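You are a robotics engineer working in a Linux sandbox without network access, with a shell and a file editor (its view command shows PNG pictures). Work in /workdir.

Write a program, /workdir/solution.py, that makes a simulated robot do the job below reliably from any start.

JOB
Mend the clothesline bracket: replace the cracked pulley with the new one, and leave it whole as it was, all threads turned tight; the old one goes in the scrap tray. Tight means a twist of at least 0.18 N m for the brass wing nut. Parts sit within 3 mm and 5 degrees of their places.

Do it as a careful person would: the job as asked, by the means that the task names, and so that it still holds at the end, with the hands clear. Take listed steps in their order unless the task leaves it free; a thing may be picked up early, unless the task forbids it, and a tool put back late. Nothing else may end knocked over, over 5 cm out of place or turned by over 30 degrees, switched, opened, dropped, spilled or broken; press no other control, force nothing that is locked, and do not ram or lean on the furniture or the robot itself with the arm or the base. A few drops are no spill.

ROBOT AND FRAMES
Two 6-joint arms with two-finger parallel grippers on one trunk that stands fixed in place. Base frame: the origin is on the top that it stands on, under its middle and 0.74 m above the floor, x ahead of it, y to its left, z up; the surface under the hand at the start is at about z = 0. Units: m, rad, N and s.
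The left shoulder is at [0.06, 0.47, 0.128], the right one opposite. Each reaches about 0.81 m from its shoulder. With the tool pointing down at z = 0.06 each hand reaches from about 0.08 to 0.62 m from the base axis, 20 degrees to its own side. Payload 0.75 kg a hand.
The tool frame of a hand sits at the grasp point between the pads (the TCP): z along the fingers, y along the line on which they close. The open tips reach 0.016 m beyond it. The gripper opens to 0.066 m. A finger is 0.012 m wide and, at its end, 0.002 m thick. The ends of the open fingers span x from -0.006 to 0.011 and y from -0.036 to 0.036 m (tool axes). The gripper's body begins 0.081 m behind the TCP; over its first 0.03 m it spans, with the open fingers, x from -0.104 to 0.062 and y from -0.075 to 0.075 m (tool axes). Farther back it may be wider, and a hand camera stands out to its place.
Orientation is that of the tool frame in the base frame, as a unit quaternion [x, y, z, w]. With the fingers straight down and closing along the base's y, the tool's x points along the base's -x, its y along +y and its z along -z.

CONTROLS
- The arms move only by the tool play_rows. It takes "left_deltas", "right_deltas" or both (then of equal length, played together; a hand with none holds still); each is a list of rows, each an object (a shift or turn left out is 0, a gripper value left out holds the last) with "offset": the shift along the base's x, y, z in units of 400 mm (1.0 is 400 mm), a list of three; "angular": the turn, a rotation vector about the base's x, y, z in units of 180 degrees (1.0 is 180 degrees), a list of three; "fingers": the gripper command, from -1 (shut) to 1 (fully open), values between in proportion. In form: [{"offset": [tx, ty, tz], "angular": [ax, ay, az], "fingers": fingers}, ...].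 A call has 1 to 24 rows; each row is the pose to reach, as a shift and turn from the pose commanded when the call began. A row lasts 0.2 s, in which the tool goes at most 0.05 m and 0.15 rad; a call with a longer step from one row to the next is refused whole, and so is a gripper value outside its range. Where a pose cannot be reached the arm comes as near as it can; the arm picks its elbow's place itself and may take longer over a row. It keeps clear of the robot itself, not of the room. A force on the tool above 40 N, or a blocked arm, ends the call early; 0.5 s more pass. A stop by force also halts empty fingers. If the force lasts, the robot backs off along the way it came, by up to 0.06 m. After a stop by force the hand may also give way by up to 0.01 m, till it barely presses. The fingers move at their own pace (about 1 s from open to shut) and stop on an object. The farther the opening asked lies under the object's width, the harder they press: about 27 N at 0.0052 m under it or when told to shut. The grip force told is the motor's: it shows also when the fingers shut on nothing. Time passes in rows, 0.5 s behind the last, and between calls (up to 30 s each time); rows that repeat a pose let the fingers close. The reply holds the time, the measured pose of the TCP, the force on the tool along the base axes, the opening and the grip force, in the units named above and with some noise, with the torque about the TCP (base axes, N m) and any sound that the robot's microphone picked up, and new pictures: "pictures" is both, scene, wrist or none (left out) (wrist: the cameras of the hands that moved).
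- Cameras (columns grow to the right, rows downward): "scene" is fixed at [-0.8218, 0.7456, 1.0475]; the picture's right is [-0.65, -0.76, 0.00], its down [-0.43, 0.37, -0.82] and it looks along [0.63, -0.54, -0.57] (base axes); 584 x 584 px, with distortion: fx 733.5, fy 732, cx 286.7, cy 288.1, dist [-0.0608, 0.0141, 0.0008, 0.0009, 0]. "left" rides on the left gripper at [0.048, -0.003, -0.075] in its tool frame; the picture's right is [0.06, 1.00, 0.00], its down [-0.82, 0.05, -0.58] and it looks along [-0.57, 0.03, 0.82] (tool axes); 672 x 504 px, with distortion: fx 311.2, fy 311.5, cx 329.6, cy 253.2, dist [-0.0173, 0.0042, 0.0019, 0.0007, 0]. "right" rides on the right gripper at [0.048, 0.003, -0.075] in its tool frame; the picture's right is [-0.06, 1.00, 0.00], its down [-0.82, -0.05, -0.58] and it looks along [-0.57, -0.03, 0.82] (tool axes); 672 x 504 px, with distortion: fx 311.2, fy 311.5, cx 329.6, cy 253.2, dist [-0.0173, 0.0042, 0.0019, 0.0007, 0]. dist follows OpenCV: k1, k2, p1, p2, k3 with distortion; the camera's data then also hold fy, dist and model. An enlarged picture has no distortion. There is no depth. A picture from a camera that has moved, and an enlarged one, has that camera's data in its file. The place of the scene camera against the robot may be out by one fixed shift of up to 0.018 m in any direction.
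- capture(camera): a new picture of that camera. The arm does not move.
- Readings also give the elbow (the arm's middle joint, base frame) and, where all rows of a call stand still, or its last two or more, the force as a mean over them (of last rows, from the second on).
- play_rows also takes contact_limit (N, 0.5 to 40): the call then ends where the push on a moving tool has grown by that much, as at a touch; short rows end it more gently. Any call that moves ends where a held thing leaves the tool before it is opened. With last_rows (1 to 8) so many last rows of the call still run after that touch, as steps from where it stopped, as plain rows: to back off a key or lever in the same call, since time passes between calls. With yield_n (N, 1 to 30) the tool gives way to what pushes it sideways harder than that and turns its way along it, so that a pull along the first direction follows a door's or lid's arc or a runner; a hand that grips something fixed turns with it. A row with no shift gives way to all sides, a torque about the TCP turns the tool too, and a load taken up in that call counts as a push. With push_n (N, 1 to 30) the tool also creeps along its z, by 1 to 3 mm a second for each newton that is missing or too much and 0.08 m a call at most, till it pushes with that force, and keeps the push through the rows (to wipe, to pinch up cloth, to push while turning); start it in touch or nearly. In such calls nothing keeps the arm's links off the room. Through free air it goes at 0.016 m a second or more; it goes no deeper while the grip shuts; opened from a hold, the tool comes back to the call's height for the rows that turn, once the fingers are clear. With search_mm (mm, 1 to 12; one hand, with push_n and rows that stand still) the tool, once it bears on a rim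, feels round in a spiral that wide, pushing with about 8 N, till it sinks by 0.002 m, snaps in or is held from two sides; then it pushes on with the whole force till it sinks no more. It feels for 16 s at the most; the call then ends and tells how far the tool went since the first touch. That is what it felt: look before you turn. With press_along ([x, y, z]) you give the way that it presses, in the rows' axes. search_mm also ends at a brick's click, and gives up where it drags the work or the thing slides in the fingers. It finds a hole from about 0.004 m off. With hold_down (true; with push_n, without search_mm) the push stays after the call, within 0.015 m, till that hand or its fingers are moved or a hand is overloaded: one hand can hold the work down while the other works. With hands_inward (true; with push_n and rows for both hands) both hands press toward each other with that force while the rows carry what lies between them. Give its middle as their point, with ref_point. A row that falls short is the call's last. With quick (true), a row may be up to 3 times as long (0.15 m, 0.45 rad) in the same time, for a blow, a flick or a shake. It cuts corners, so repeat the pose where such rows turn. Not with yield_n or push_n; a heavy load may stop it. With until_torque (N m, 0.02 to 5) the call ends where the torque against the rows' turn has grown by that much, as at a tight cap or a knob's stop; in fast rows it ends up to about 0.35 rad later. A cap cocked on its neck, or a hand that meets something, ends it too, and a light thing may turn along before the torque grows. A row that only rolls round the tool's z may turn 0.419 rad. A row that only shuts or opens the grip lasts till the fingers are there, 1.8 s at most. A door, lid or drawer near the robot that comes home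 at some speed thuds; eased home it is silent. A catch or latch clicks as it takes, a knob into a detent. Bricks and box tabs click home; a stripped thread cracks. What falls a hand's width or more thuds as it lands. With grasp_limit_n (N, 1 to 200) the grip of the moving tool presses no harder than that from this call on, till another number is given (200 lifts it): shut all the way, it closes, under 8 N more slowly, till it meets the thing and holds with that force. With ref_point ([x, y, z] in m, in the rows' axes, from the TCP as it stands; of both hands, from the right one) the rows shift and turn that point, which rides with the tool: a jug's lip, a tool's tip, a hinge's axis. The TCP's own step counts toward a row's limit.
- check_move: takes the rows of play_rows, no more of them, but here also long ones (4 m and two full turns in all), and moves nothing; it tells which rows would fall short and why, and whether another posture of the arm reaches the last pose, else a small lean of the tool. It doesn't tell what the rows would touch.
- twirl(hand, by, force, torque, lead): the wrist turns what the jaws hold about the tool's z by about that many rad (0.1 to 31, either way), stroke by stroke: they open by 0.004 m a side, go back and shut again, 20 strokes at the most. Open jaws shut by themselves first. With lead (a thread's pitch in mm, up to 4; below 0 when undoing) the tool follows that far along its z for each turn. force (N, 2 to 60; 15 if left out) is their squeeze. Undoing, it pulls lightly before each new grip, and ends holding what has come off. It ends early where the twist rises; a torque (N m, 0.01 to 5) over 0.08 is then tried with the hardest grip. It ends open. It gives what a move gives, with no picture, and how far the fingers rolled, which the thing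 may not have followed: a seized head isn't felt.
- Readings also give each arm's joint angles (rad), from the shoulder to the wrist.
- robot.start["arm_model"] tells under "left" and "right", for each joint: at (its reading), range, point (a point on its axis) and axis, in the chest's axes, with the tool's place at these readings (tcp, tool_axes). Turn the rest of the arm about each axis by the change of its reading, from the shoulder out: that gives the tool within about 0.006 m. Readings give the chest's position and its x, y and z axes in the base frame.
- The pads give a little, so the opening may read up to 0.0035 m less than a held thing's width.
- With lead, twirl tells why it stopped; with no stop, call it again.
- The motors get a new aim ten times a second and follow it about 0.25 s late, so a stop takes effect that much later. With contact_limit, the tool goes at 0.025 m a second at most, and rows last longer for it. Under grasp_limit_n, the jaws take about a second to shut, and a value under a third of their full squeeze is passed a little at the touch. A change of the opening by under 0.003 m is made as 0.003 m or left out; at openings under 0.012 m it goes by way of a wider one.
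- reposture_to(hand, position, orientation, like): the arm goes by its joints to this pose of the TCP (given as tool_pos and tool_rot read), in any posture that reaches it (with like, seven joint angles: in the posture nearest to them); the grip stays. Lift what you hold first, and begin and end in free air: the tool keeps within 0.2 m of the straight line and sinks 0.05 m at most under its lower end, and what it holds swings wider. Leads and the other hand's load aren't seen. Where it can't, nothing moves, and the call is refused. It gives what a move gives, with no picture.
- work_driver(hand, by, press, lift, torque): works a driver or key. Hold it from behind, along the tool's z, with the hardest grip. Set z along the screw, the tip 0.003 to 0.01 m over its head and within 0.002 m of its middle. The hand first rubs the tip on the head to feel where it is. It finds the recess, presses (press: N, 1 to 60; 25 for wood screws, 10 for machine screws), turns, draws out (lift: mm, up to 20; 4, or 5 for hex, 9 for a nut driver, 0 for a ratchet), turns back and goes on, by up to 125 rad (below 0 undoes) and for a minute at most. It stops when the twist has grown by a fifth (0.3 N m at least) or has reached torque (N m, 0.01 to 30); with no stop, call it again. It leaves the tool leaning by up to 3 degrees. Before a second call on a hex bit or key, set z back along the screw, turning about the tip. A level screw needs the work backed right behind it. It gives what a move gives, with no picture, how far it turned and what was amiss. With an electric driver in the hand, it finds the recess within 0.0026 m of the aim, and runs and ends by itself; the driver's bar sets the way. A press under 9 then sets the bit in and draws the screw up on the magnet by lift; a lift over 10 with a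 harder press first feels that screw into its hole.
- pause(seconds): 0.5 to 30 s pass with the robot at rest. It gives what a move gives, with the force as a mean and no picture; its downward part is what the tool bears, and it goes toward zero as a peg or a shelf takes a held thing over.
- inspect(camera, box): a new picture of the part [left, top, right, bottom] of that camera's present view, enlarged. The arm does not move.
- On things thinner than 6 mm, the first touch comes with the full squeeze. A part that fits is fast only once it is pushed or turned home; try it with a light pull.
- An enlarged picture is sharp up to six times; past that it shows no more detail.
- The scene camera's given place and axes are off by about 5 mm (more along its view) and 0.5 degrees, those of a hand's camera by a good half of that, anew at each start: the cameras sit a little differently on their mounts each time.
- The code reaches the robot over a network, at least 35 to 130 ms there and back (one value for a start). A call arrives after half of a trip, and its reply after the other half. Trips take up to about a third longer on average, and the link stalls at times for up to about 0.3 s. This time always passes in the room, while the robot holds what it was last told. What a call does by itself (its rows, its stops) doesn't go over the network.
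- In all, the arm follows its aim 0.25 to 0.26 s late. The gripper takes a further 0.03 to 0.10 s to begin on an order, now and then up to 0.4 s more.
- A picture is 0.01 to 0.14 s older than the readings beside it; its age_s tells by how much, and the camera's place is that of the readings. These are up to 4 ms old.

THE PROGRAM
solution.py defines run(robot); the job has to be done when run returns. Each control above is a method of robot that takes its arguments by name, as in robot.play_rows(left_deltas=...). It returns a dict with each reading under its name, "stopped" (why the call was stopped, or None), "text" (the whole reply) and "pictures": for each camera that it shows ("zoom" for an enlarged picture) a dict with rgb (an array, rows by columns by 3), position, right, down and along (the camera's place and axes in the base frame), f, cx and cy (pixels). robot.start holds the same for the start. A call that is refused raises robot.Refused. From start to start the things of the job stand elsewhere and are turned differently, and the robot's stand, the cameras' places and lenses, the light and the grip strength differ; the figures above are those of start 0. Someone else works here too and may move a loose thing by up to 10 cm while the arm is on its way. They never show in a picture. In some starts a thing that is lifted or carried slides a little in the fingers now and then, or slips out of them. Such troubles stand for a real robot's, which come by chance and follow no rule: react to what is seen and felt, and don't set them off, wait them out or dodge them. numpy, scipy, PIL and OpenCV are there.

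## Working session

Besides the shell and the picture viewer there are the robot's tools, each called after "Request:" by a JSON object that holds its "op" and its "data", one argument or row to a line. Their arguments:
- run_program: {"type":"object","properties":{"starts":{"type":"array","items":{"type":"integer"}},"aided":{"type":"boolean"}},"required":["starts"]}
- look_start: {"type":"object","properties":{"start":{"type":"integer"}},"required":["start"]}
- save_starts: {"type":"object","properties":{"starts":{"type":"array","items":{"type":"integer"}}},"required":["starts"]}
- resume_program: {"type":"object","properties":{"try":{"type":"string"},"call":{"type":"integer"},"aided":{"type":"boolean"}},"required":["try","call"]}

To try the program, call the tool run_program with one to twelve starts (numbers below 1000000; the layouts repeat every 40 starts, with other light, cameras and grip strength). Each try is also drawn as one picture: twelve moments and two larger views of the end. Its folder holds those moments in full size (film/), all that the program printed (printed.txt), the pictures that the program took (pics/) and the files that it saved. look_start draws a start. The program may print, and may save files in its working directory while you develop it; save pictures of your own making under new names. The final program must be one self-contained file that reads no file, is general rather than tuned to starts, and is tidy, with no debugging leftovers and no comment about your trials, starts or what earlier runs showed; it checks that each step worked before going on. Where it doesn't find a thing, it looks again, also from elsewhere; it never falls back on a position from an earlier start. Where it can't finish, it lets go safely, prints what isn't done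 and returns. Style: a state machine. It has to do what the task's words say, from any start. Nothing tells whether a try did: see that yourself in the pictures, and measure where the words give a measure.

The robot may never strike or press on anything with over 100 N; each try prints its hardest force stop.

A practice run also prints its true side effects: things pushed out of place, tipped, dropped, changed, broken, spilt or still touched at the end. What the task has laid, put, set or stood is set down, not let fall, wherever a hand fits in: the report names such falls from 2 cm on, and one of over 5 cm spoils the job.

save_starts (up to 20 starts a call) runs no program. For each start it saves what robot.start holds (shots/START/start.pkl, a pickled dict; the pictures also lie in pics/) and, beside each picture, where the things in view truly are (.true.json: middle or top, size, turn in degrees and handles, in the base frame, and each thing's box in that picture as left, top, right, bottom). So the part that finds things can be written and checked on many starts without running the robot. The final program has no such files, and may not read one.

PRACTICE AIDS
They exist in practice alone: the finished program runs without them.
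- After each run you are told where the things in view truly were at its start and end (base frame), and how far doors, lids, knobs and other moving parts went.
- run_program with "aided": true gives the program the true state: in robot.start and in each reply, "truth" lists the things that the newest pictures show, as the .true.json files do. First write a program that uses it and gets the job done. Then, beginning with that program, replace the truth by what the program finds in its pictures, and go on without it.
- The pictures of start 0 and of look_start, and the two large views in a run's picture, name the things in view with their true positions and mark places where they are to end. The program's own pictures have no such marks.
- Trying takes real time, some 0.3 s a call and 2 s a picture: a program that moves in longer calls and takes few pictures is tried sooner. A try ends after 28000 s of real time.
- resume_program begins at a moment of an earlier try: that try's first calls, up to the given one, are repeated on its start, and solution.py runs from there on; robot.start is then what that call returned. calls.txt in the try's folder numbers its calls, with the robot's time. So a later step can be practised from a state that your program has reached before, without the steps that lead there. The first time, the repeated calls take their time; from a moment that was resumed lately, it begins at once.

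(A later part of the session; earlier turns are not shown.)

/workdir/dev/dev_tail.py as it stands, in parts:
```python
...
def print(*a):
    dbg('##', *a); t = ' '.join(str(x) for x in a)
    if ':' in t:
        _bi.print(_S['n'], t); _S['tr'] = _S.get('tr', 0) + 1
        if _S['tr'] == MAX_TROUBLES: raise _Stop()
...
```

```bash
cd /workdir/runs/044_start321; ls; grep '##' dbg.txt | head -60; cat printed.txt | tail -30
```

```text
calls.txt
dbg.txt
film
film.png
pics
printed.txt
solution.py
v0040_follow.jpg
v0040_follow.pkl
v0044_follow.jpg
v0044_follow.pkl
v0048_follow.jpg
v0048_follow.pkl
v0055_follow.jpg
v0055_follow.pkl
v0062_follow.jpg
v0062_follow.pkl
v0071_follow.jpg
v0071_follow.pkl
v0078_follow.jpg
v0078_follow.pkl
v0085_follow.jpg
v0085_follow.pkl
v0092_follow.jpg
v0092_follow.pkl
v0101_follow.jpg
v0101_follow.pkl
v0110_follow.jpg
v0110_follow.pkl
v0119_follow.jpg
v0119_follow.pkl
v0130_follow.jpg
v0130_follow.pkl
v0139_follow.jpg
v0139_follow.pkl
v0148_follow.jpg
v0148_follow.pkl
v0155_hold.jpg
v0155_hold.pkl
v0160_hold.jpg
v0160_hold.pkl
v0168_follow.jpg
v0168_follow.pkl
v0173_follow.jpg
v0173_follow.pkl
v0178_follow.jpg
v0178_follow.pkl
v0180_follow.jpg
v0180_follow.pkl
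v0183_follow.jpg
v0183_follow.pkl
v0192_follow.jpg
v0192_follow.pkl
v0199_follow.jpg
v0199_follow.pkl
v0208_follow.jpg
v0208_follow.pkl
v0217_follow.jpg
v0217_follow.pkl
v0226_follow.jpg
v0226_follow.pkl
v0234_follow.jpg
v0234_follow.pkl
v0241_follow.jpg
v0241_follow.pkl
v0250_follow.jpg
v0250_follow.pkl
v0259_follow.jpg
v0259_follow.pkl
v0269_follow.jpg
v0269_follow.pkl
v0279_follow.jpg
v0279_follow.pkl
v0288_follow.jpg
v0288_follow.pkl
v0295_hold.jpg
v0295_hold.pkl
v0300_hold.jpg
v0300_hold.pkl
v0308_follow.jpg
v0308_follow.pkl
v0314_follow.jpg
v0314_follow.pkl
v0317_follow.jpg
v0317_follow.pkl
v0321_follow.jpg
v0321_follow.pkl
v0324_hold.jpg
v0324_hold.pkl
v0330_hold.jpg
v0330_hold.pkl
v0339_follow.jpg
v0339_follow.pkl
v0359_follow.jpg
v0359_follow.pkl
v0363_follow.jpg
v0363_follow.pkl
v0367_follow.jpg
v0367_follow.pkl
v0371_follow.jpg
v0371_follow.pkl
v0374_hold.jpg
v0374_hold.pkl
v0380_follow.jpg
v0380_follow.pkl
v0381_hold.jpg
v0381_hold.pkl
v0389_follow.jpg
v0389_follow.pkl
v0401_follow.jpg
v0401_follow.pkl
v0404_follow.jpg
v0404_follow.pkl
v0407_follow.jpg
v0407_follow.pkl
v0410_hold.jpg
v0410_hold.pkl
v0416_hold.jpg
v0416_hold.pkl
v0420_hold.jpg
v0420_hold.pkl
v0422_hold.jpg
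v0422_hold.pkl
v0426_follow.jpg
v0426_follow.pkl
v0433_follow.jpg
v0433_follow.pkl
v0436_follow_FAIL.jpg
v0436_follow_FAIL.pkl
v0436_search.jpg
v0436_search.pkl
v0444_follow.jpg
v0444_follow.pkl
v0446_follow.jpg
v0446_follow.pkl
v0449_follow.jpg
v0449_follow.pkl
v0452_hold.jpg
v0452_hold.pkl
v0458_hold.jpg
v0458_hold.pkl
v0462_hold.jpg
v0462_hold.pkl
v0464_hold.jpg
v0464_hold.pkl
v0468_follow.jpg
v0468_follow.pkl
v0474_follow.jpg
v0474_follow.pkl
v0477_follow.jpg
v0477_follow.pkl
v0479_follow.jpg
v0479_follow.pkl
v0482_hold.jpg
v0482_hold.pkl
v0487_hold.jpg
v0487_hold.pkl
v0491_hold.jpg
v0491_hold.pkl
v0493_hold.jpg
v0493_hold.pkl
v0495_hold.jpg
v0495_hold.pkl
v0497_hold.jpg
v0497_hold.pkl
v0499_hold.jpg
v0499_hold.pkl
v0501_hold.jpg
v0501_hold.pkl
v0505_follow.jpg
v0505_follow.pkl
v0513_follow.jpg
v0513_follow.pkl
v0516_follow.jpg
v0516_follow.pkl
v0518_follow.jpg
v0518_follow.pkl
v0521_hold.jpg
v0521_hold.pkl
v0526_hold.jpg
v0526_hold.pkl
v0530_hold.jpg
v0530_hold.pkl
v0532_hold.jpg
v0532_hold.pkl
v0534_hold.jpg
v0534_hold.pkl
v0536_hold.jpg
v0536_hold.pkl
v0538_hold.jpg
v0538_hold.pkl
v0540_hold.jpg
v0540_hold.pkl
v0542_hold.jpg
v0542_hold.pkl
v0546_follow.jpg
v0546_follow.pkl
v0550_follow.jpg
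v0550_follow.pkl
v0555_follow.jpg
v0555_follow.pkl
v0559_follow.jpg
v0559_follow.pkl
v0570_follow.jpg
v0570_follow.pkl
v0574_follow.jpg
v0574_follow.pkl
v0583_follow.jpg
v0583_follow.pkl
v0593_follow.jpg
v0593_follow.pkl
v0602_follow.jpg
v0602_follow.pkl
v0611_follow.jpg
v0611_follow.pkl
v0618_follow.jpg
v0618_follow.pkl
v0625_follow.jpg
v0625_follow.pkl
v0632_follow.jpg
v0632_follow.pkl
v0640_follow.jpg
v0640_follow.pkl
v0647_follow.jpg
v0647_follow.pkl
v0654_follow.jpg
v0654_follow.pkl
v0661_follow.jpg
v0661_follow.pkl
v0679_follow.jpg
v0679_follow.pkl
v0684_follow.jpg
v0684_follow.pkl
v0687_follow.jpg
v0687_follow.pkl
v0697_follow.jpg
v0697_follow.pkl
v0707_follow.jpg
v0707_follow.pkl
v0718_follow.jpg
v0718_follow.pkl
v0720_follow.jpg
v0720_follow.pkl
v0730_follow.jpg
v0730_follow.pkl
v0739_follow.jpg
v0739_follow.pkl
v0748_follow.jpg
v0748_follow.pkl
v0757_follow.jpg
v0757_follow.pkl
v0764_follow.jpg
v0764_follow.pkl
v0771_follow.jpg
v0771_follow.pkl
v0778_follow.jpg
v0778_follow.pkl
v0787_follow.jpg
v0787_follow.pkl
v0796_follow.jpg
v0796_follow.pkl
v0815_follow.jpg
v0815_follow.pkl
v0819_follow.jpg
v0819_follow.pkl
v0825_follow.jpg
v0825_follow.pkl
v0829_follow.jpg
v0829_follow.pkl
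v0833_follow.jpg
v0833_follow.pkl
  36   53.4 ## unscrew wing nut
 168  372.2 ## unscrew wing nut
 308  687.5 ## lay_aside keeper bar
 339  749.7 ## scrap cracked pulley
 389  831.8 ## mount new pulley
 426  898.4 ## mount keeper bar
 437  925.5 ## mount keeper bar
 468  984.0 ## mount wing nut
 505 1037.0 ## mount wing nut
 546 1093.7 ## tighten wing nut
 675 1393.4 ## tighten wing nut
 809 1713.7 ## inspect 
 838 1740.9 ## Done: the bracket is mended.
838 Done: the bracket is mended.
calls 838 time 1740.9
```

View /workdir/runs/044_start321/film.png

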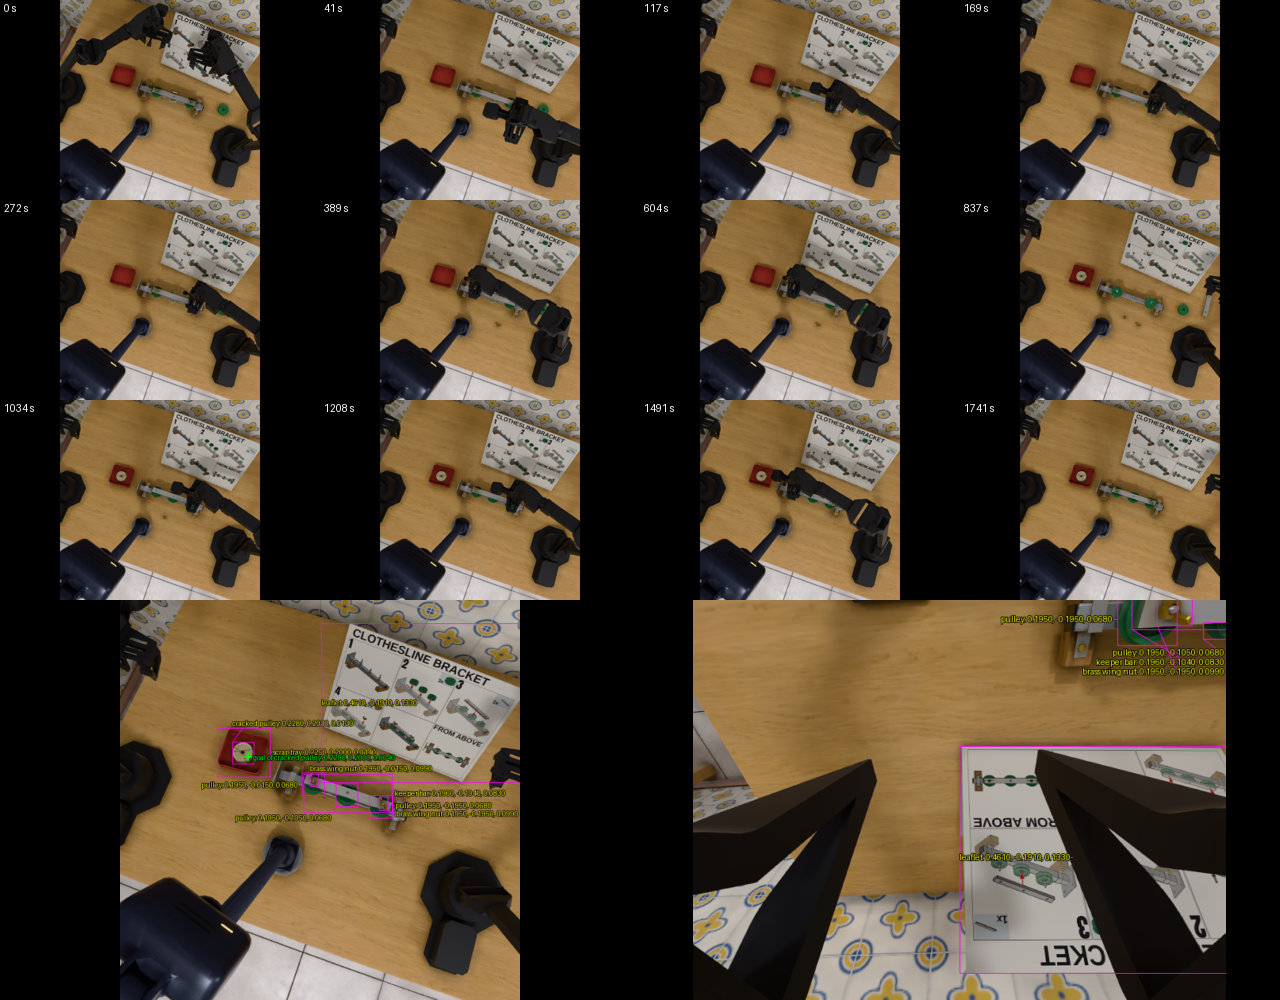

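```bash
cd /workdir/runs/044_start321; ls film; awk '$1>=300 && $1<=470' dbg.txt | cut -c1-220 | head -120
```

```text
00_0s.png
01_41s.png
02_117s.png
03_169s.png
04_272s.png
05_389s.png
06_604s.png
07_837s.png
08_1034s.png
09_1208s.png
10_1491s.png
11_1741s.png
 300  669.7    align right False ['0.61/47'] [0.0, 0.0, 0.0] [0.0, 0.0, 0.0]
 300  669.7   hold wing nut True ['0.91/107'] [1.9, -0.1, 19.5] y21 t-0.6 w 0.0125 at [95.6, -87.2, 60.1] y180 t1.6 
 302  677.4    settle 2 [96.1, -87.5, 53.6] y-159 t-0.6 [-0.5, -0.8, 0.2] F [-0.5, -0.1, -0.5]
 303  681.3    settle 1 [96.1, -87.5, 23.6] y-159 t-0.6 [-1.0, 1.0, 1.3] F [-0.7, 3.8, -1.3]
 304  682.6    shift [-0.0, -0.0, -8.0] -> [0.6, 1.8, -2.8] F [0.0, 0.8, 3.1] w 0.0125 True
 305  684.4    play right 7 {'contact_limit': 1} [95.2, -92.2, 17.4] F [0.1, -0.4, 0.5] Tz -0.01 w 0.0125 ['stopped in row 5 (right hand): the force on the tool changed by as much as was asked; the commanded pose now l']
 305  684.4    shift [-0.0, -0.0, -6.0] -> [-0.2, 0.0, -2.5] F [0.1, -0.4, 0.5] w 0.0125 False
 307  687.5    rise in tool axes [0.5, -0.6, -47.6] F [-0.2, 0.3, -3.8]
 308  687.5    align right True ['0.67/123'] [-4.0, 1.0, -0.9] [0.2, 0.6, -0.2]
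 308  687.5   follow wing nut True ['0.97/83', '0.99/86'] [92.0, -89.8, -0.9] y-179 t0.9 d [-1.9, -4.7, -0.9] tool [1.0, 2.1, 67.2] 
 308  687.5 ## lay_aside keeper bar
 310  687.5  plan transfer right 3.05 [195.8, -97.6, 96.0] y-90 t-0.0 [0. 0. 1.] 0.1s
 311  687.5   route right [[94, -89, 120], [196, -98, 171], [196, -98, 171]] 0.5s
 314  693.0    align right True ['0.96/214'] [0.6, -2.0, -0.4] [-0.3, 0.3, 0.2]
 314  693.0   follow keeper bar True ['0.95/168'] [195.3, -99.9, 78.0] y90 t0.1 d [-0.0, -0.2, 0.0] tool [2.8, -1.5, 90.9] 
 316  701.3    settle 2 [195.3, -97.6, 114.0] y-90 t-0.1 [-0.3, -0.2, -1.0] F [0.4, 3.2, -0.7]
 317  701.3    align right True ['0.98/268'] [-0.6, -0.1, 0.2] [0.1, 0.1, -0.1]
 317  701.3   follow keeper bar True ['0.98/218'] [195.2, -99.8, 78.1] y90 t0.0 d [0.0, 0.1, 0.1] tool [1.2, -0.3, 35.0] 
 320  712.5    settle 3 [195.2, -97.5, 96.1] y-90 t-0.0 [-0.4, 0.6, 0.4] F [-0.7, 0.4, -0.5]
 321  712.5    align right True ['0.95/282'] [-0.3, 0.2, -0.0] [-0.0, 0.1, -0.0]
 321  712.5   follow keeper bar True ['0.95/226'] [195.3, -99.8, 78.0] y90 t0.2 d [0.0, 0.0, -0.2] tool [2.6, -0.6, 18.5] 
 323  717.2    play right 9 {'contact_limit': 22} [194.4, -100.7, 135.9] F [-0.4, 0.0, -4.4] Tz -0.04 w 0.0237 
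 323  717.2    shift [0.0, 0.0, 50.0] -> [-0.5, -0.7, 41.1] F [-0.4, 0.0, -4.4] w 0.0237 True
 324  717.2   hold keeper bar True ['0.87/228'] [2.2, -0.1, 18.5] y-180 t-0.3 w 0.0237 at [194.7, -100.7, 119.3] y90 t1.1 
 325  717.2  plan put right 1.78 [356.9, -498.2, 18.5] y-180 t-0.3 [0. 0. 1.] 0.1s
 326  717.2   route right [[195, -97, 330], [357, -498, 330], [357, -498, 68]] 1.7s
 330  729.2    align right False ['0.00/0'] [0.0, 0.0, 0.0] [0.0, 0.0, 0.0]
 330  729.2   hold keeper bar True ['1.00/261'] [2.3, -0.1, 18.7] y-180 t-0.3 w 0.0237 at [354.4, -493.8, 57.9] y0 t0.9 
 332  736.8    settle 2 [357.0, -498.1, 52.7] y-180 t-0.3 [0.3, 1.0, 0.7] F [0.9, -0.6, -0.7]
 334  744.1    settle 2 [357.0, -498.1, 22.7] y-180 t-0.3 [-0.8, 0.3, -1.2] F [-1.2, 0.3, -3.3]
 335  745.4    shift [-0.0, -0.0, -8.0] -> [3.1, -0.3, -2.5] F [-2.0, -0.2, 5.2] w 0.0237 True
 336  746.5    play right 7 {'contact_limit': 1} [355.5, -498.0, 17.5] F [0.1, -0.8, 2.0] Tz -0.01 w 0.0237 ['stopped in row 2 (right hand): the force on the tool changed by as much as was asked; the commanded pose now l
 336  746.5    shift [-0.0, -0.0, -6.0] -> [0.0, 0.0, 0.0] F [0.1, -0.8, 2.0] w 0.0237 False
 338  749.7    rise in tool axes [2.1, 0.7, -49.1] F [0.5, 0.3, -2.4]
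 339  749.7    align right False ['0.00/0'] [0.0, 0.0, 0.0] [0.0, 0.0, 0.0]
 339  749.7   follow keeper bar True ['1.00/212', '1.00/212', '0.70/168', '1.00/213', '1.00/213', '0.60/156', '1.00/212'] [356.6, -498.2, 0.8] y1 t0.4 d [-0.5, -0.0, 0.5] tool [0.3, -0.8, 67.5] 
 339  749.7 ## scrap cracked pulley
 348  749.7  plan put none 0.1s
 348  749.7  plan put none 0.1s
 348  749.7  plan put none 0.1s
 348  749.7  plan put none 0.1s
 349  749.7  plan put left 2.53 [233.0, 203.3, 18.2] y-175 t-30.0 [0. 0. 1.] 0.5s
 350  749.7  plan put left 1.61 [230.4, 203.1, 20.0] y-175 t-15.0 [0. 0. 1.] 0.5s
 351  749.7  plan put left 1.63 [224.2, 202.6, 21.2] y-175 t-15.0 [0. 0. 1.] 0.5s
 351  749.7  plan put none 0.1s
 352  749.7  plan put left 2.18 [221.1, 202.4, 20.5] y-175 t-30.0 [0. 0. 1.] 0.5s
 352  749.7  plan transfer left 1.76 [195.2, -94.4, 77.0] y-90 t-15.0 [0. 0. 1.] 3.3s
 353  749.7   route right [[359, -498, 90], [346, -506, 195], [250, -400, 300], [250, -400, 300]] 1.1s
 357  761.5   route left [[245, 405, 309], [195, -94, 152], [195, -94, 152]] 0.6s
 359  766.7    align left True ['1.00/104'] [-4.7, -2.1, -10.4] [-0.3, -1.1, -0.3]
 359  766.7   follow cracked pulley True ['0.97/112', '0.96/112'] [193.9, -97.5, 55.5] y91 t0.9 d [0.0, -0.9, -3.5] tool [-9.9, 5.5, 86.6] 
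 362  778.5    settle 3 [193.7, -91.9, 99.4] y-89 t-15.8 [0.2, -0.4, -0.1] F [0.7, -1.3, -1.7]
 363  778.5    align left True ['0.99/108'] [2.9, 0.0, 0.2] [-0.2, -0.2, -0.0]
 363  778.5   follow cracked pulley True ['0.98/122', '0.98/122'] [194.0, -97.6, 55.2] y91 t0.9 d [-0.1, -0.0, -0.3] tool [-4.1, 0.7, 44.8] 
 366  790.0    settle 3 [193.9, -92.5, 73.3] y-89 t-14.1 [-1.7, -0.0, 0.4] F [-1.4, 1.3, -0.9]
 367  790.0    align left True ['0.94/80'] [0.3, 0.5, 0.0] [-0.1, -0.0, -0.1]
 367  790.0   follow cracked pulley True ['0.97/140', '0.97/140'] [193.7, -97.7, 55.6] y91 t1.7 d [-0.3, 0.0, 0.4] tool [0.8, -2.0, 18.9] 
 370  801.1    settle 3 [193.8, -92.9, 73.8] y-89 t-13.3 [1.2, 0.8, -0.3] F [-0.8, 2.6, -1.3]
 371  801.1    align left True ['0.94/85'] [0.1, -0.1, -0.4] [0.1, 0.0, 0.1]
 371  801.1   follow cracked pulley True ['0.96/138', '0.96/138'] [193.9, -97.7, 55.5] y91 t1.6 d [0.1, 0.0, -0.1] tool [1.5, 1.2, 18.4] 
 373  806.2    play left 9 {'contact_limit': 22} [194.1, -99.1, 115.5] F [-0.4, 0.1, -4.0] Tz -0.07 w 0.0547 
 373  806.2    shift [0.0, 0.0, 50.0] -> [-0.4, -1.0, 40.5] F [-0.4, 0.1, -4.0] w 0.0547 True
 374  806.2   hold cracked pulley True ['0.96/153'] [1.3, 0.1, 18.5] y-180 t-15.1 w 0.0547 at [193.6, -98.9, 95.8] y90 t3.0 
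 375  806.2  plan put left 1.78 [231.1, 203.2, 19.5] y-175 t-15.1 [0. 0. 1.] 0.2s
 376  806.2   route left [[195, -92, 180], [231, 203, 180], [231, 203, 115]] 0.6s
 380  813.6    align left False ['0.00/0'] [0.0, 0.0, 0.0] [0.0, 0.0, 0.0]
 380  813.6   follow scrap tray True ['0.89/102', '0.89/101', '0.71/72'] [225.7, 202.6, 2.2] y94 t0.4 d [0.6, -0.1, 4.2] tool [-32.8, 4.5, 123.2] 
 381  813.6    align left False ['0.00/0'] [0.0, 0.0, 0.0] [0.0, 0.0, 0.0]
 381  813.6   hold cracked pulley True ['0.97/155'] [1.0, 0.1, 18.6] y-180 t-17.1 w 0.0547 at [224.7, 198.6, 112.2] y4 t0.3 
 383  822.4    settle 2 [231.4, 203.3, 53.5] y-175 t-17.1 [-1.6, 1.0, 0.4] F [0.1, -0.3, -1.2]
 384  826.2    settle 1 [231.4, 203.3, 23.5] y-175 t-17.1 [-0.2, 1.0, 0.4] F [0.8, -1.3, -0.8]
 385  827.5    shift [-0.0, -0.0, -8.0] -> [1.2, -1.6, -0.4] F [-2.0, 3.4, 11.2] w 0.0549 True
 386  828.6    play left 7 {'contact_limit': 1} [235.0, 198.0, 22.6] F [-0.5, 0.4, 3.1] Tz 0.02 w 0.0547 ['stopped in row 2 (left hand): the force on the tool changed by as much as was asked; the commanded pose now li']
 386  828.6    shift [-0.0, -0.0, -6.0] -> [0.0, 0.0, 0.2] F [-0.5, 0.4, 3.1] w 0.0547 False
 388  831.8    rise in tool axes [16.7, 2.1, -45.8] F [0.2, -0.4, -4.0]
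 389  831.8    align left False ['0.00/0'] [0.0, 0.0, 0.0] [0.0, 0.0, 0.0]
 389  831.8   follow cracked pulley True ['0.98/120', '0.99/101'] [223.5, 207.8, 5.7] y4 t2.9 d [-2.7, 5.8, -0.5] tool [-15.1, 2.4, 65.5] 
 389  831.8 ## mount new pulley
 395  831.8  plan put right 0.28 [194.2, -99.1, 78.0] y91 t-0.0 [0. 0. 1.] 0.1s
 395  831.8  plan transfer right 0.57 [236.2, -376.6, 19.0] y-108 t0.0 [0. 0. 1.] 0.7s
 396  831.8   route left [[232, 203, 79], [250, 400, 300], [250, 400, 300]] 0.4s
 398  837.0   route right [[251, -398, 301], [236, -377, 240], [236, -377, 94]] 1.0s
 401  842.9    align right False ['0.84/40', '0.84/40'] [0.0, 0.0, 0.0] [0.0, 0.0, 0.0]
 401  842.9   follow new pulley True ['1.00/105', '0.98/104'] [236.9, -373.6, 3.6] y4 t0.3 d [1.4, 5.2, 3.6] tool [-3.1, 0.7, 93.7] 
 403  851.6    settle 2 [237.5, -371.4, 48.6] y-108 t-0.3 [-0.1, -1.3, 0.1] F [2.4, 0.5, -1.8]
 404  851.6    align right False ['0.40/6'] [0.0, 0.0, 0.0] [0.0, 0.0, 0.0]
 404  851.6   follow new pulley True ['0.99/133', '0.99/132'] [238.0, -373.2, 2.7] y4 t0.3 d [1.1, 0.4, -0.9] tool [0.3, -0.6, 46.0] 
 406  859.8    settle 2 [238.6, -370.9, 21.7] y-108 t-0.3 [0.8, 0.2, -0.3] F [2.4, 0.5, -1.4]
 407  859.8    align right False ['0.00/0'] [0.0, 0.0, 0.0] [0.0, 0.0, 0.0]
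 407  859.8   follow new pulley True ['1.00/145', '1.00/144'] [238.4, -372.7, 2.0] y4 t0.7 d [0.4, 0.4, -0.8] tool [2.2, 0.4, 19.4] 
 409  864.7    play right 9 {'contact_limit': 22} [232.5, -377.4, 63.5] F [0.5, -0.4, -3.8] Tz -0.02 w 0.053 
 409  864.7    shift [0.0, 0.0, 50.0] -> [-2.6, -2.0, 46.2] F [0.5, -0.4, -3.8] w 0.053 True
 410  864.7   hold new pulley True ['0.81/138'] [1.5, -0.0, 19.5] y-113 t-0.2 w 0.053 at [235.7, -374.3, 48.3] y4 t0.8 
 411  864.7  plan put right 0.16 [194.1, -95.3, 78.5] y-90 t-0.2 [0. 0. 1.] 0.1s
 412  864.7   route right [[239, -371, 180], [194, -95, 180], [194, -95, 135]] 1.2s
 416  872.0    align right False ['1.00/37', '1.00/37'] [0.0, 0.0, 0.0] [0.0, 0.0, 0.0]
 416  872.0   hold new pulley True ['0.74/112'] [1.6, -0.0, 19.4] y-113 t-0.3 w 0.053 at [198.4, -96.9, 116.6] y23 t0.4 
 416  872.0    offset [4.3, -0.1, 57.6]
 419  883.8    settle 3 [194.1, -95.3, 111.4] y-90 t-0.3 [0.0, 0.6, -0.8] F [0.7, 2.7, -0.8]
 420  883.8    align right True ['1.00/56'] [-0.7, 0.1, 0.7] [0.0, 0.0, -0.0]
 420  883.8   hold new pulley True ['0.75/115'] [1.6, -0.1, 19.4] y-114 t-0.6 w 0.053 at [194.0, -96.9, 91.9] y24 t0.2 
 420  883.8    offset [-0.2, -0.1, 32.9]
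 421  893.6    play right 2 {'push_n': 8, 'search_mm': 5} [194.6, -101.2, 77.0] F [1.3, 2.0, 4.7] Tz -0.04 w 0.053 ['the right tool went since the first touch: [-0.0008, -0.002, -0.0187]', 'stopped in row 2 (right hand):
 422  893.6    align right True ['0.95/76'] [-1.5, 0.1, 0.4] [0.1, 0.0, -0.1]
 422  893.6   hold new pulley True ['0.72/125'] [1.6, -0.0, 19.4] y-115 t-0.7 w 0.053 at [194.0, -98.4, 60.1] y25 t1.7 
 422  893.6    offset [-0.0, -1.5, 1.1]
 423  895.4    play right 7 {'contact_limit': 1} [194.7, -101.0, 77.0] F [0.6, -0.1, 2.3] Tz -0.04 w 0.053 ['stopped in row 3 (right hand): the force on the tool changed by as much as was asked; the commanded pose now l'
 423  895.4    shift [-0.0, -0.0, -6.0] -> [0.1, 0.2, -0.0] F [0.6, -0.1, 2.3] w 0.053 False
 425  898.4    rise in tool axes [-0.4, 0.0, -48.6] F [-0.5, -0.6, -3.3]
 426  898.4    align right True ['0.98/192'] [2.4, -0.2, -0.3] [-0.1, -0.0, 0.0]
 426  898.4   follow new pulley True ['0.97/118', '0.95/116'] [194.1, -97.0, 58.9] y25 t0.3 d [-0.0, 1.3, -1.2] tool [1.8, -0.9, 69.0] 
 426  898.4 ## mount keeper bar
 428  898.4  plan put right 3.05 [194.0, -94.6, 96.0] y-89 t-0.0 [0. 0. 1.] 0.0s
 428  898.4  plan transfer right 0.11 [358.8, -498.2, 18.8] y-179 t-0.4 [0. 0. 1.] 0.1s
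 429  898.4   route right [[194, -95, 330], [359, -498, 330], [359, -498, 94]] 1.0s
 433  908.6    align right False ['0.00/0'] [0.0, 0.0, 0.0] [0.0, 0.0, 0.0]
 433  908.6   follow keeper bar True ['1.00/189', '0.70/150', '1.00/189', '1.00/189', '1.00/189', '0.60/126', '1.00/189'] [357.9, -495.9, 3.1] y0 t0.1 d [1.3, 2.3, 2.3] tool [1.8, 0.5, 97.2] 
 435  917.3    settle 2 [360.1, -495.9, 39.1] y-180 t-0.1 [-0.3, 1.0, -0.6] F [1.0, 1.0, 0.2]
 436  917.3    align right False ['0.00/0'] [0.0, 0.0, 0.0] [0.0, 0.0, 0.0]
 436  917.3   follow keeper bar False ['0.00/0', '0.00/0'] [357.9, -495.9, 3.1] y0 t0.1 d [0.0, 0.0, 0.0] tool [2.1, -0.9, 35.4] 
```

```bash
cd /workdir/runs/044_start321; python3 - <<'E'
import cv2,glob,numpy as np
fs=sorted(glob.glob('film/*.png'))
ims=[cv2.imread(f) for f in fs]
print(ims[0].shape)
g=[cv2.cvtColor(i,cv2.COLOR_BGR2GRAY).astype(np.float32) for i in ims]
H,W=g[0].shape
s=W/200
for name,(x0,y0,x1,y1) in dict(left=(108,15,135,55),right=(165,30,198,60)).items():
    t=g[1][int(y0*s):int(y1*s),int(x0*s):int(x1*s)]
    out=[]
    for k in range(12):
        r=cv2.matchTemplate(g[k],t,cv2.TM_CCOEFF_NORMED); _,m,_,p=cv2.minMaxLoc(r)
        out.append((p[0]-int(x0*s),p[1]-int(y0*s),round(m,2)))
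    print(name,out)
E
awk '$1>=436 && $1<=468' dbg.txt | cut -c1-200 | grep -v align | head -40
```

```text
(400, 640, 3)
left [(84, 145, 0.41), (0, 0, 1.0), (0, 0, 0.88), (0, 0, 0.89), (0, 0, 0.89), (0, 0, 0.86), (0, 0, 0.86), (0, 0, 0.92), (0, -3, 0.81), (0, -3, 0.81), (0, -3, 0.82), (0, -3, 0.8)]
right [(-528, -96, 1.0), (-528, -96, 1.0), (-528, -96, 1.0), (-528, -96, 1.0), (-528, -96, 1.0), (-528, -96, 1.0), (-528, -96, 1.0), (-528, -96, 1.0), (-528, -96, 1.0), (-528, -96, 1.0), (-528, -96, 1.0), (-528, -96, 1.0)]
 436  917.3   follow keeper bar False ['0.00/0', '0.00/0'] [357.9, -495.9, 3.1] y0 t0.1 d [0.0, 0.0, 0.0] tool [2.1, -0.9, 35.4] 
 436  917.3   search keeper bar True table 0.31/29 [385.8, -449.2, 0.0] y-1 t0.0 
 437  925.5    shift [0.0, 0.0, 50.0] -> [-2.9, 0.0, 45.6] F [-0.7, -1.0, -3.7] w 0.0499 True
 437  925.5 ## mount keeper bar
 439  925.5  plan put right 3.21 [194.0, -94.6, 96.0] y-89 t-0.0 [0. 0. 1.] 0.1s
 439  925.5  plan transfer right 1.61 [388.1, -449.2, 18.0] y179 t0.0 [0. 0. 1.] 0.1s
 440  925.5   route right [[360, -495, 330], [388, -449, 330], [388, -449, 93]] 0.9s
 444  932.8   follow keeper bar True ['1.00/187', '0.68/148', '1.00/187', '1.00/187', '1.00/187', '0.59/126', '1.00/187'] [383.5, -449.0, 2.4] y-1 t0.3 d [-2.3, 0.2, 2.4] tool [9.3, 0.2, 93.9] 
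 445  938.2    settle 1 [385.7, -449.0, 38.4] y179 t-0.3 [0.2, 0.0, -0.7] F [1.1, 0.2, -1.2]
 446  938.2   follow keeper bar True ['1.00/239', '1.00/239', '0.76/190', '1.00/239', '0.80/195', '1.00/239', '0.77/181', '1.00/239'] [384.5, -449.0, 1.1] y-1 t0.4 d [1.0, -0.0, -1.2] tool [1.8, 0.1, 
 448  946.5    settle 2 [386.7, -449.1, 19.2] y179 t-0.4 [0.2, -0.1, -0.7] F [1.8, 0.3, -1.4]
 449  946.5   follow keeper bar True ['1.00/262', '1.00/262', '0.69/207', '1.00/263', '0.82/207', '1.00/263', '0.82/200', '1.00/263'] [384.9, -449.2, 0.9] y-1 t0.2 d [0.4, -0.2, -0.3] tool [2.0, -0.1,
 451  951.7    play right 9 {'contact_limit': 22} [378.3, -451.7, 59.9] F [-0.3, 0.1, -4.9] Tz -0.01 w 0.0237 
 451  951.7    shift [0.0, 0.0, 50.0] -> [-4.1, -0.1, 44.0] F [-0.3, 0.1, -4.9] w 0.0237 True
 452  951.7   hold keeper bar True ['1.00/262'] [2.6, -0.1, 17.7] y-180 t-0.0 w 0.0237 at [380.7, -448.6, 45.1] y-1 t0.6 
 453  951.7  plan put right 3.45 [193.9, -94.4, 95.7] y-89 t-0.0 [0. 0. 1.] 0.1s
 454  951.7   route right [[387, -449, 330], [194, -94, 330], [194, -94, 150]] 2.1s
 458  962.6   hold keeper bar True ['0.94/246'] [2.7, -0.0, 17.5] y-180 t-0.1 w 0.0237 at [198.6, -98.0, 135.0] y90 t0.8 
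 458  962.6    offset [4.6, -1.0, 57.0]
 461  974.0    settle 3 [193.9, -94.2, 126.0] y-89 t-0.1 [0.0, 0.8, -0.4] F [0.6, 3.4, -2.2]
 462  974.0   hold keeper bar True ['0.95/247'] [2.6, -0.0, 17.6] y-180 t-0.3 w 0.0237 at [194.2, -96.1, 107.9] y91 t0.2 
 462  974.0    offset [0.2, 0.8, 29.9]
 463  979.0    play right 2 {'push_n': 8, 'search_mm': 5} [195.2, -99.3, 93.8] F [0.1, 0.8, 5.0] Tz -0.01 w 0.0237 ['the right tool went since the first touch: [0.0, -0.0001, -0.008]', 'stopped in row
 464  979.0   hold keeper bar True ['0.86/220'] [2.8, -0.0, 17.6] y-180 t-0.9 w 0.0237 at [194.4, -96.5, 78.6] y90 t0.4 
 464  979.0    offset [0.5, 0.5, 0.6]
 465  980.9    play right 7 {'contact_limit': 1} [195.1, -99.3, 93.8] F [0.1, 1.6, 3.4] Tz 0.03 w 0.0237 ['stopped in row 4 (right hand): the force on the tool changed by as much as was asked; the com
 465  980.9    shift [-0.0, -0.0, -6.0] -> [-0.1, 0.0, -0.0] F [0.1, 1.6, 3.4] w 0.0237 False
 467  984.0    rise in tool axes [1.5, 0.6, -47.3] F [-0.3, -0.1, -3.2]
 468  984.0   follow keeper bar True ['0.96/185'] [193.8, -96.7, 78.2] y91 t0.1 d [-0.4, -0.3, -0.4] tool [2.0, -0.5, 64.9] 
 468  984.0 ## mount wing nut
```

```bash
cd /workdir/runs; grep -l Traceback */printed.txt */dbg.txt 2>/dev/null | tail; for r in 040 041 042 043 044; do for d in ${r}_*; do grep -H '##' $d/dbg.txt | grep ':' | grep -E '## [a-z_]+: ' | cut -c1-140; done; done; df -h /workdir | tail -1
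```

```text
024_start0/printed.txt
037_start247/printed.txt
037_start251/printed.txt
021_start0/dbg.txt
031_start41/dbg.txt
031_start42/dbg.txt
031_start45/dbg.txt
031_start47/dbg.txt
031_start49/dbg.txt
031_start92/dbg.txt
040_start253/dbg.txt: 434  867.7 ## scrap: the cracked pulley is not where it was
040_start253/dbg.txt: 595 1097.1 ## find: the cracked pulley is not in sight
040_start253/dbg.txt: 767 1336.0 ## find: the cracked pulley is not in sight
040_start253/dbg.txt: 936 1566.3 ## find: the cracked pulley is not in sight
040_start253/dbg.txt:1098 1789.8 ## find: the cracked pulley is not in sight
040_start253/dbg.txt:1261 2008.9 ## find: the cracked pulley is not in sight
040_start253/dbg.txt:1426 2233.6 ## find: the cracked pulley is not in sight
040_start253/dbg.txt:1584 2455.5 ## find: the cracked pulley is not in sight
040_start255/dbg.txt: 458  954.6 ## mount: the new pulley does not show in the fingers
041_start263/dbg.txt: 348  722.7 ## lay_aside: the keeper bar slipped in the fingers
041_start264/dbg.txt: 162  333.6 ## unscrew: the wing nut slipped in the fingers
041_start266/dbg.txt: 456  867.7 ## mount: the wing nut is not where it was
041_start267/dbg.txt: 437  844.7 ## mount: the new pulley does not show in the fingers
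041_start293/dbg.txt: 518 1047.0 ## mount: the keeper bar slipped in the fingers
042_start268/dbg.txt: 531 1023.2 ## mount: the right hand cannot reach [ 0.197 -0.021  0.128]
042_start269/dbg.txt: 446  886.5 ## mount: the keeper bar is not where it was
043_start304/dbg.txt: 483  887.0 ## mount: the keeper bar slipped in the fingers
043_start304/dbg.txt: 527  972.8 ## mount: the keeper bar slipped in the fingers
043_start304/dbg.txt: 537  990.5 ## lay_aside: no hand can get at the keeper bar
043_start304/dbg.txt: 545 1009.1 ## lay_aside: no hand can get at the keeper bar
043_start304/dbg.txt: 553 1027.2 ## lay_aside: no hand can get at the keeper bar
043_start305/dbg.txt:  40   57.4 ## unscrew: the wing nut is not where it was
043_start306/dbg.txt: 207  418.8 ## unscrew: the fingers missed the wing nut (opening 0.0053)
043_start306/dbg.txt: 244  503.6 ## unscrew: the fingers missed the wing nut (opening 0.0052)
043_start306/dbg.txt: 261  541.3 ## unscrew: the right arm fell short: stopped in row 14 (right hand): the held thing left the tool; the com
043_start306/dbg.txt: 275  567.5 ## unscrew: the fingers missed the wing nut (opening 0.0021)
043_start306/dbg.txt: 352  726.8 ## unscrew: the fingers missed the wing nut (opening 0.0021)
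043_start306/dbg.txt: 819 1633.5 ## tighten: the fingers missed the wing nut (opening 0.0021)
043_start308/dbg.txt: 159  317.0 ## unscrew: the wing nut slipped in the fingers
044_start316/dbg.txt: 408  818.6 ## mount: the new pulley is not where it was
044_start318/dbg.txt: 328  693.6 ## lay_aside: the keeper bar slipped in the fingers
/dev/vda        252G   16G   66G  20% /
```

```bash
cd /workdir/dev; cat src/30_arm.py
```

```text
# ---------------------------------------------------------------- arms

class Trouble(Exception):
    """A step did not go as planned."""


class Arm:
    """One arm.  Its poses are the best guess of the true ones: the readings plus the slack.

    The slack is six joint offsets and a shift of the base; sightings of the bracket update it.
    """

    JOINTS = [0, 1, 3, 4, 5, 6]
    SHAKE = np.array([1, 1.5, -1.3, 1, 1, 1]) * 0.014

    def __init__(self, robot, side):
        self.robot, self.side = robot, side
        model, chest = robot.start['arm_model'][side], np.array(robot.start['chest position'])
        self.rest = np.array(model['at'])[self.JOINTS]
        self.limits = np.array(model['range'])[self.JOINTS]
        self.pivots = np.array(model['point'])[self.JOINTS] + chest
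        self.axes = np.array(model['axis'])[self.JOINTS]
        self.axes /= np.linalg.norm(self.axes, axis=1, keepdims=True)
        self.rest_pose = frame(Rotation.from_matrix(np.array(model['tool_axes']).T).as_matrix(), model['tcp'] + chest)
        self.shoulder = self.pivots[1]
        self.outward = np.sign(self.shoulder[1])
        self.slack, self.aligned_at = np.zeros(9), self.rest
        self.load = None
        self.read(robot.start)
        self.aim = self.joints
        self.listed_mount = inverse(self.chain(self.joints)[0]) @ camera_pose(robot.start['pictures'][side])
        self.mount, self.gains = self.listed_mount, np.ones(3)

    def chain(self, joints):
        """The tool's pose as the robot would read it, and its Jacobian."""
        pose, pivots, axes = np.eye(4), np.empty((6, 3)), np.empty((6, 3))
        for k, (pivot, axis, angle) in enumerate(zip(self.pivots, self.axes, joints - self.rest)):
            pivots[k], axes[k], rotation = apply(pose, pivot), pose[:3, :3] @ axis, turn(axis * angle)
            pose = pose @ frame(rotation, pivot - rotation @ pivot)
        pose = pose @ self.rest_pose
        return pose, np.vstack([np.cross(axes, pose[:3, 3] - pivots).T, axes.T])

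    def solve(self, goal, joints):
        """Joint angles near the given ones at which the tool reads goal, and what is left over."""
        for _ in range(25):
            pose, jacobian = self.chain(joints)
            error = gap(goal, pose)
            if abs(error).max() < 1e-5:
                break
            step = np.linalg.solve(jacobian.T @ jacobian + 1e-6 * np.eye(6), jacobian.T @ error)
            joints = joints + step * min(1, 0.5 / abs(step).max())
        return joints, abs(error).max()

    def where(self, joints, change=0.0):
        slack = self.slack + change
        return shifted(self.chain(joints + slack[:6])[0], slack[6:])

    @property
    def pose(self):
        return self.where(self.joints)

    def joints_for(self, pose, near=None, margin=0.02):
        """Joint angles that put the tool at pose, or None if there are none within the limits."""
        seed = (self.rest if near is None else near).copy()
        seed[2] = max(seed[2], 0.3)
        if near is None:
            old, new = (np.arctan2(*(p[:3, 3] - self.shoulder)[1::-1]) for p in (self.rest_pose, pose))
            seed[0] += wrap(new - old) * self.axes[0, 2]
            now, jacobian = self.chain(seed)
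            seed[5] += wrap(yaw_of(pose) - yaw_of(now)) * np.sign(jacobian[5, 5])
        joints, error = self.solve(shifted(pose, -self.slack[6:]), seed + self.slack[:6])
        joints = joints - self.slack[:6]
        if near is None:
            joints[5] = wrap(joints[5])
        within = (joints > self.limits[:, 0] + margin).all() and (joints < self.limits[:, 1] - margin).all()
        return joints if error < 1e-4 and within else None

    def must_reach(self, pose, near):
        joints = self.joints_for(pose, near)
        if joints is None:
            raise Trouble(f'the {self.side} hand cannot reach {pose[:3, 3].round(3)}')
        return joints

    def strain(self, pose):
        """How awkward the pose is for this arm: 0 at an easy reach, 1 when stretched or folded."""
        reach = np.linalg.norm(pose[:3, 3] - 0.2 * pose[:3, 2] - self.shoulder)
        return ((reach - 0.38) / 0.19) ** 4 if reach < 0.585 else np.inf

    def between(self, start, end, step):
        """Poses on the straight line between two postures, each with joint angles close to it."""
        a, b = self.where(start)[:3, 3], self.where(end)[:3, 3]
        turning = sum(np.linalg.norm(gap(self.where(start + (end - start) * (k + 1) / 4),
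                                         self.where(start + (end - start) * k / 4))[3:]) for k in range(4))
        count = int(max(np.linalg.norm(b - a) / step, turning / 0.11)) + 1
        for share in np.arange(1, count + 1) / count:
            joints = start + share * (end - start)
            yield frame(self.where(joints)[:3, :3], a + share * (b - a)), joints

    def line(self, start, end, step):
        return [self.solve(shifted(pose, -self.slack[6:]), joints + self.slack[:6])[0] - self.slack[:6]
                for pose, joints in self.between(start, end, step)]

    def overhead(self, joints):
        """A few postures on the way from the present one to another, well above the table."""
        lifted = np.array([0, -0.25, 0, 0, 0, 0])
        return [self.aim + (joints - self.aim) * share + lifted * np.sin(np.pi * share) for share in np.linspace(0.125, 1, 8)]

    def rows(self, path):
        start, rows, last = self.chain(self.aim)[0], [], np.zeros(3)
        for joints in path:
            change = gap(self.chain(joints)[0], start)
            axis = change[3:] / max(np.linalg.norm(change[3:]), 1e-9)
            last = change[3:] + axis * 2 * np.pi * round(axis @ (last - change[3:]) / (2 * np.pi))
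            rows.append({'offset': (change[:3] / 0.4).tolist(), 'angular': (last / np.pi).tolist()})
        return rows

    def accepts(self, path, alone=False):
        """Whether the robot could follow the path without meeting itself; alone: once the other arm has made way."""
        picks = np.unique(np.linspace(0, len(path) - 1, 24).round().astype(int))
        try:
            reply = self.robot.check_move(**{self.side + '_deltas': self.rows([path[k] for k in picks])})
        except self.robot.Refused:
            return False
        return 'fall short' not in reply['text'] or alone and 'it does with the' in reply['text']

    def read(self, reply):
        reading = frame(Rotation.from_quat(reply[self.side + '_tool_rot']).as_matrix(), reply[self.side + '_tool_pos'])
        self.joints = self.solve(reading, np.array(reply[self.side + '_joint angles'])[self.JOINTS])[0]
        self.width = reply[self.side + '_width']
        self.force, self.torque = np.array(reply[self.side + '_force']), np.array(reply[self.side + '_torque'])

    def play(self, path, opening=None, **options):
        """Go through the joint angles in path.  Gives False if one of the options ended it early."""
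        for first in range(0, len(path), 24):
            rows = self.rows(path[first:first + 24])
            if opening is not None:
                rows = [dict(row, fingers=opening / 0.033 - 1) for row in rows]
            width, reply = self.width, self.robot.play_rows(**{self.side + '_deltas': rows}, **options)
            self.read(reply)
            stop, goal = reply['stopped'] or '', path[first:first + 24][-1]
            short = 'out of reach' in reply['text']
            self.aim = self.joints if stop or short or 'push_n' in options else goal
            if self.load and ('left the tool' in stop or self.width < width - 0.004):
                raise Trouble(f'the {self.load.name} slipped in the fingers')
            if short and abs(goal - self.joints).max() > 0.2 or stop and not options:
                raise Trouble(f'the {self.side} arm fell short: {stop or "out of reach"}')
            if stop:
                return False
        return True

    def glide(self, pose, step=0.012, **options):
        return self.play(self.line(self.aim, self.must_reach(pose, self.aim), step), **options)

    def shift(self, shift, step=0.012, **options):
        return self.glide(shifted(self.where(self.aim), shift), step, **options)

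    def settle(self, pose, tolerance=0.0012):
        """Come to rest at pose.  A fading shake frees the joints from their friction."""
        goal = self.must_reach(pose, self.aim)
        for trust in (0.9, 0.6, 0.6):
            self.play(self.line(self.aim, goal, 0.012) + [goal + self.SHAKE * (1 - k / 12) * (-1) ** k for k in range(13)])
            self.aim = self.aim + trust * (self.joints - self.aim)
            if np.linalg.norm(self.force) > 20:
                raise Trouble(f'the {self.side} hand bears on something')
            if np.linalg.norm(gap(pose, self.pose)[:3]) < tolerance:
                break

    def fingers(self, opening):
        self.play([self.aim] * 2, opening)

    def let_go(self, opening):
        self.load = None
        self.fingers(opening)

    def relax(self):
        """Take the load off a hand that bears on something: a stop on contact resets its aim."""
        self.shift(-0.006 * UP, 0.001, contact_limit=1)

    def seek(self):
        """Press straight down and feel round in a spiral till the held thing sinks."""
        if self.play([self.aim] * 2, push_n=8, press_along=[0, 0, -1], search_mm=5):
            self.relax()

    def rise(self, height, **options):
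        """Go up; a stretched arm draws in as it does."""
        pose = shifted(self.where(self.aim), UP * height)
        inward = (self.shoulder - pose[:3, 3]) * [0.06, 0.06, 0]
        return self.glide(shifted(pose, inward * (self.strain(pose) == np.inf)), **options)

    def twist(self, pivot, angle, rise=0.0, **options):
        """Turn the hand about the upright line through pivot, anticlockwise from above."""
        start, path, count = self.where(self.aim), [self.aim], int(abs(angle) / 0.135) + 1
        for share in np.arange(1, count + 1) / count:
            path.append(self.must_reach(shifted(spun(start, pivot, angle * share), UP * rise * share), path[-1]))
        return self.play(path[1:], **options)

    def rolled(self, joints, angle):
        """The joint angles with the wrist alone turned, anticlockwise from above."""
        return joints + np.r_[np.zeros(5), angle * np.sign(self.chain(joints)[1][5, 5])]

    def roll(self, angle):
        count = int(abs(angle) / 0.4) + 1
        self.play([self.rolled(self.aim, angle * k / count) for k in range(1, count + 1)])

    def capture(self):
        """A picture with the arm's own readings, which the camera's listed place may miss by millimetres."""
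        return dict(self.robot.capture(camera=self.side)['pictures'][self.side], joints=self.joints)

    def view(self, picture=None):
        picture = picture or self.capture()
        view = View(picture, self.gains)
        view.arm, view.width, view.joints = self, self.width, picture['joints']
        return view

    def align_camera(self, pictures):
        """Find where the camera truly sits, from the picture that shows the outline of the open fingers best."""
        body, mount, fits = fingers_body(self.width), self.listed_mount, []
        for picture in pictures:
            view = View(picture, self.gains)
            view.pose = mount
            fits.append(view.fit(body, lambda x: mount @ inverse(moved(mount, x)), np.diag([0.003] * 3 + [0.005] * 3),
                                 view.match(body, np.eye(4), 40, True)[1], True, (28, 20, 12, 8, 4, 2, 2)))
        fit = max(fits, key=lambda fit: fit.support ** 3 * fit.edges)
        if fit.support < 0.8:
            raise Trouble(f'the {self.side} camera does not show its fingers')
        self.mount = moved(mount, fit.values)
```

```bash
cd /workdir/runs; for d in 024_start0 037_start247 037_start251; do echo == $d; grep -A30 Traceback $d/printed.txt | tail -6; done; for d in 031_start41 031_start92; do echo == $d; grep -A30 Traceback $d/dbg.txt | grep -E 'Error' | head -3; done
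```

```text
== 024_start0
           ~~~~~~~~~~~~^^
Refused: row 1 steps farther than a row can; nothing moved
== 037_start247
    m = inverse(rd(r)) @ camera_pose(r['pictures']['right']); g = gap(m, arm.listed_mount)
                ~~^^^
  File "solution.py", line 1646, in rd
    def rd(r): return frame(Rotation.from_quat(r['right_tool_rot']).as_matrix(), r['right_tool_pos'])
                                               ~^^^^^^^^^^^^^^^^^^
KeyError: 'right_tool_rot'
== 037_start251
    m = inverse(rd(r)) @ camera_pose(r['pictures']['right']); g = gap(m, arm.listed_mount)
                ~~^^^
  File "solution.py", line 1646, in rd
    def rd(r): return frame(Rotation.from_quat(r['right_tool_rot']).as_matrix(), r['right_tool_pos'])
                                               ~^^^^^^^^^^^^^^^^^^
KeyError: 'right_tool_rot'
== 031_start41
TypeError: 'NoneType' object is not subscriptable
== 031_start92
TypeError: 'NoneType' object is not subscriptable
```

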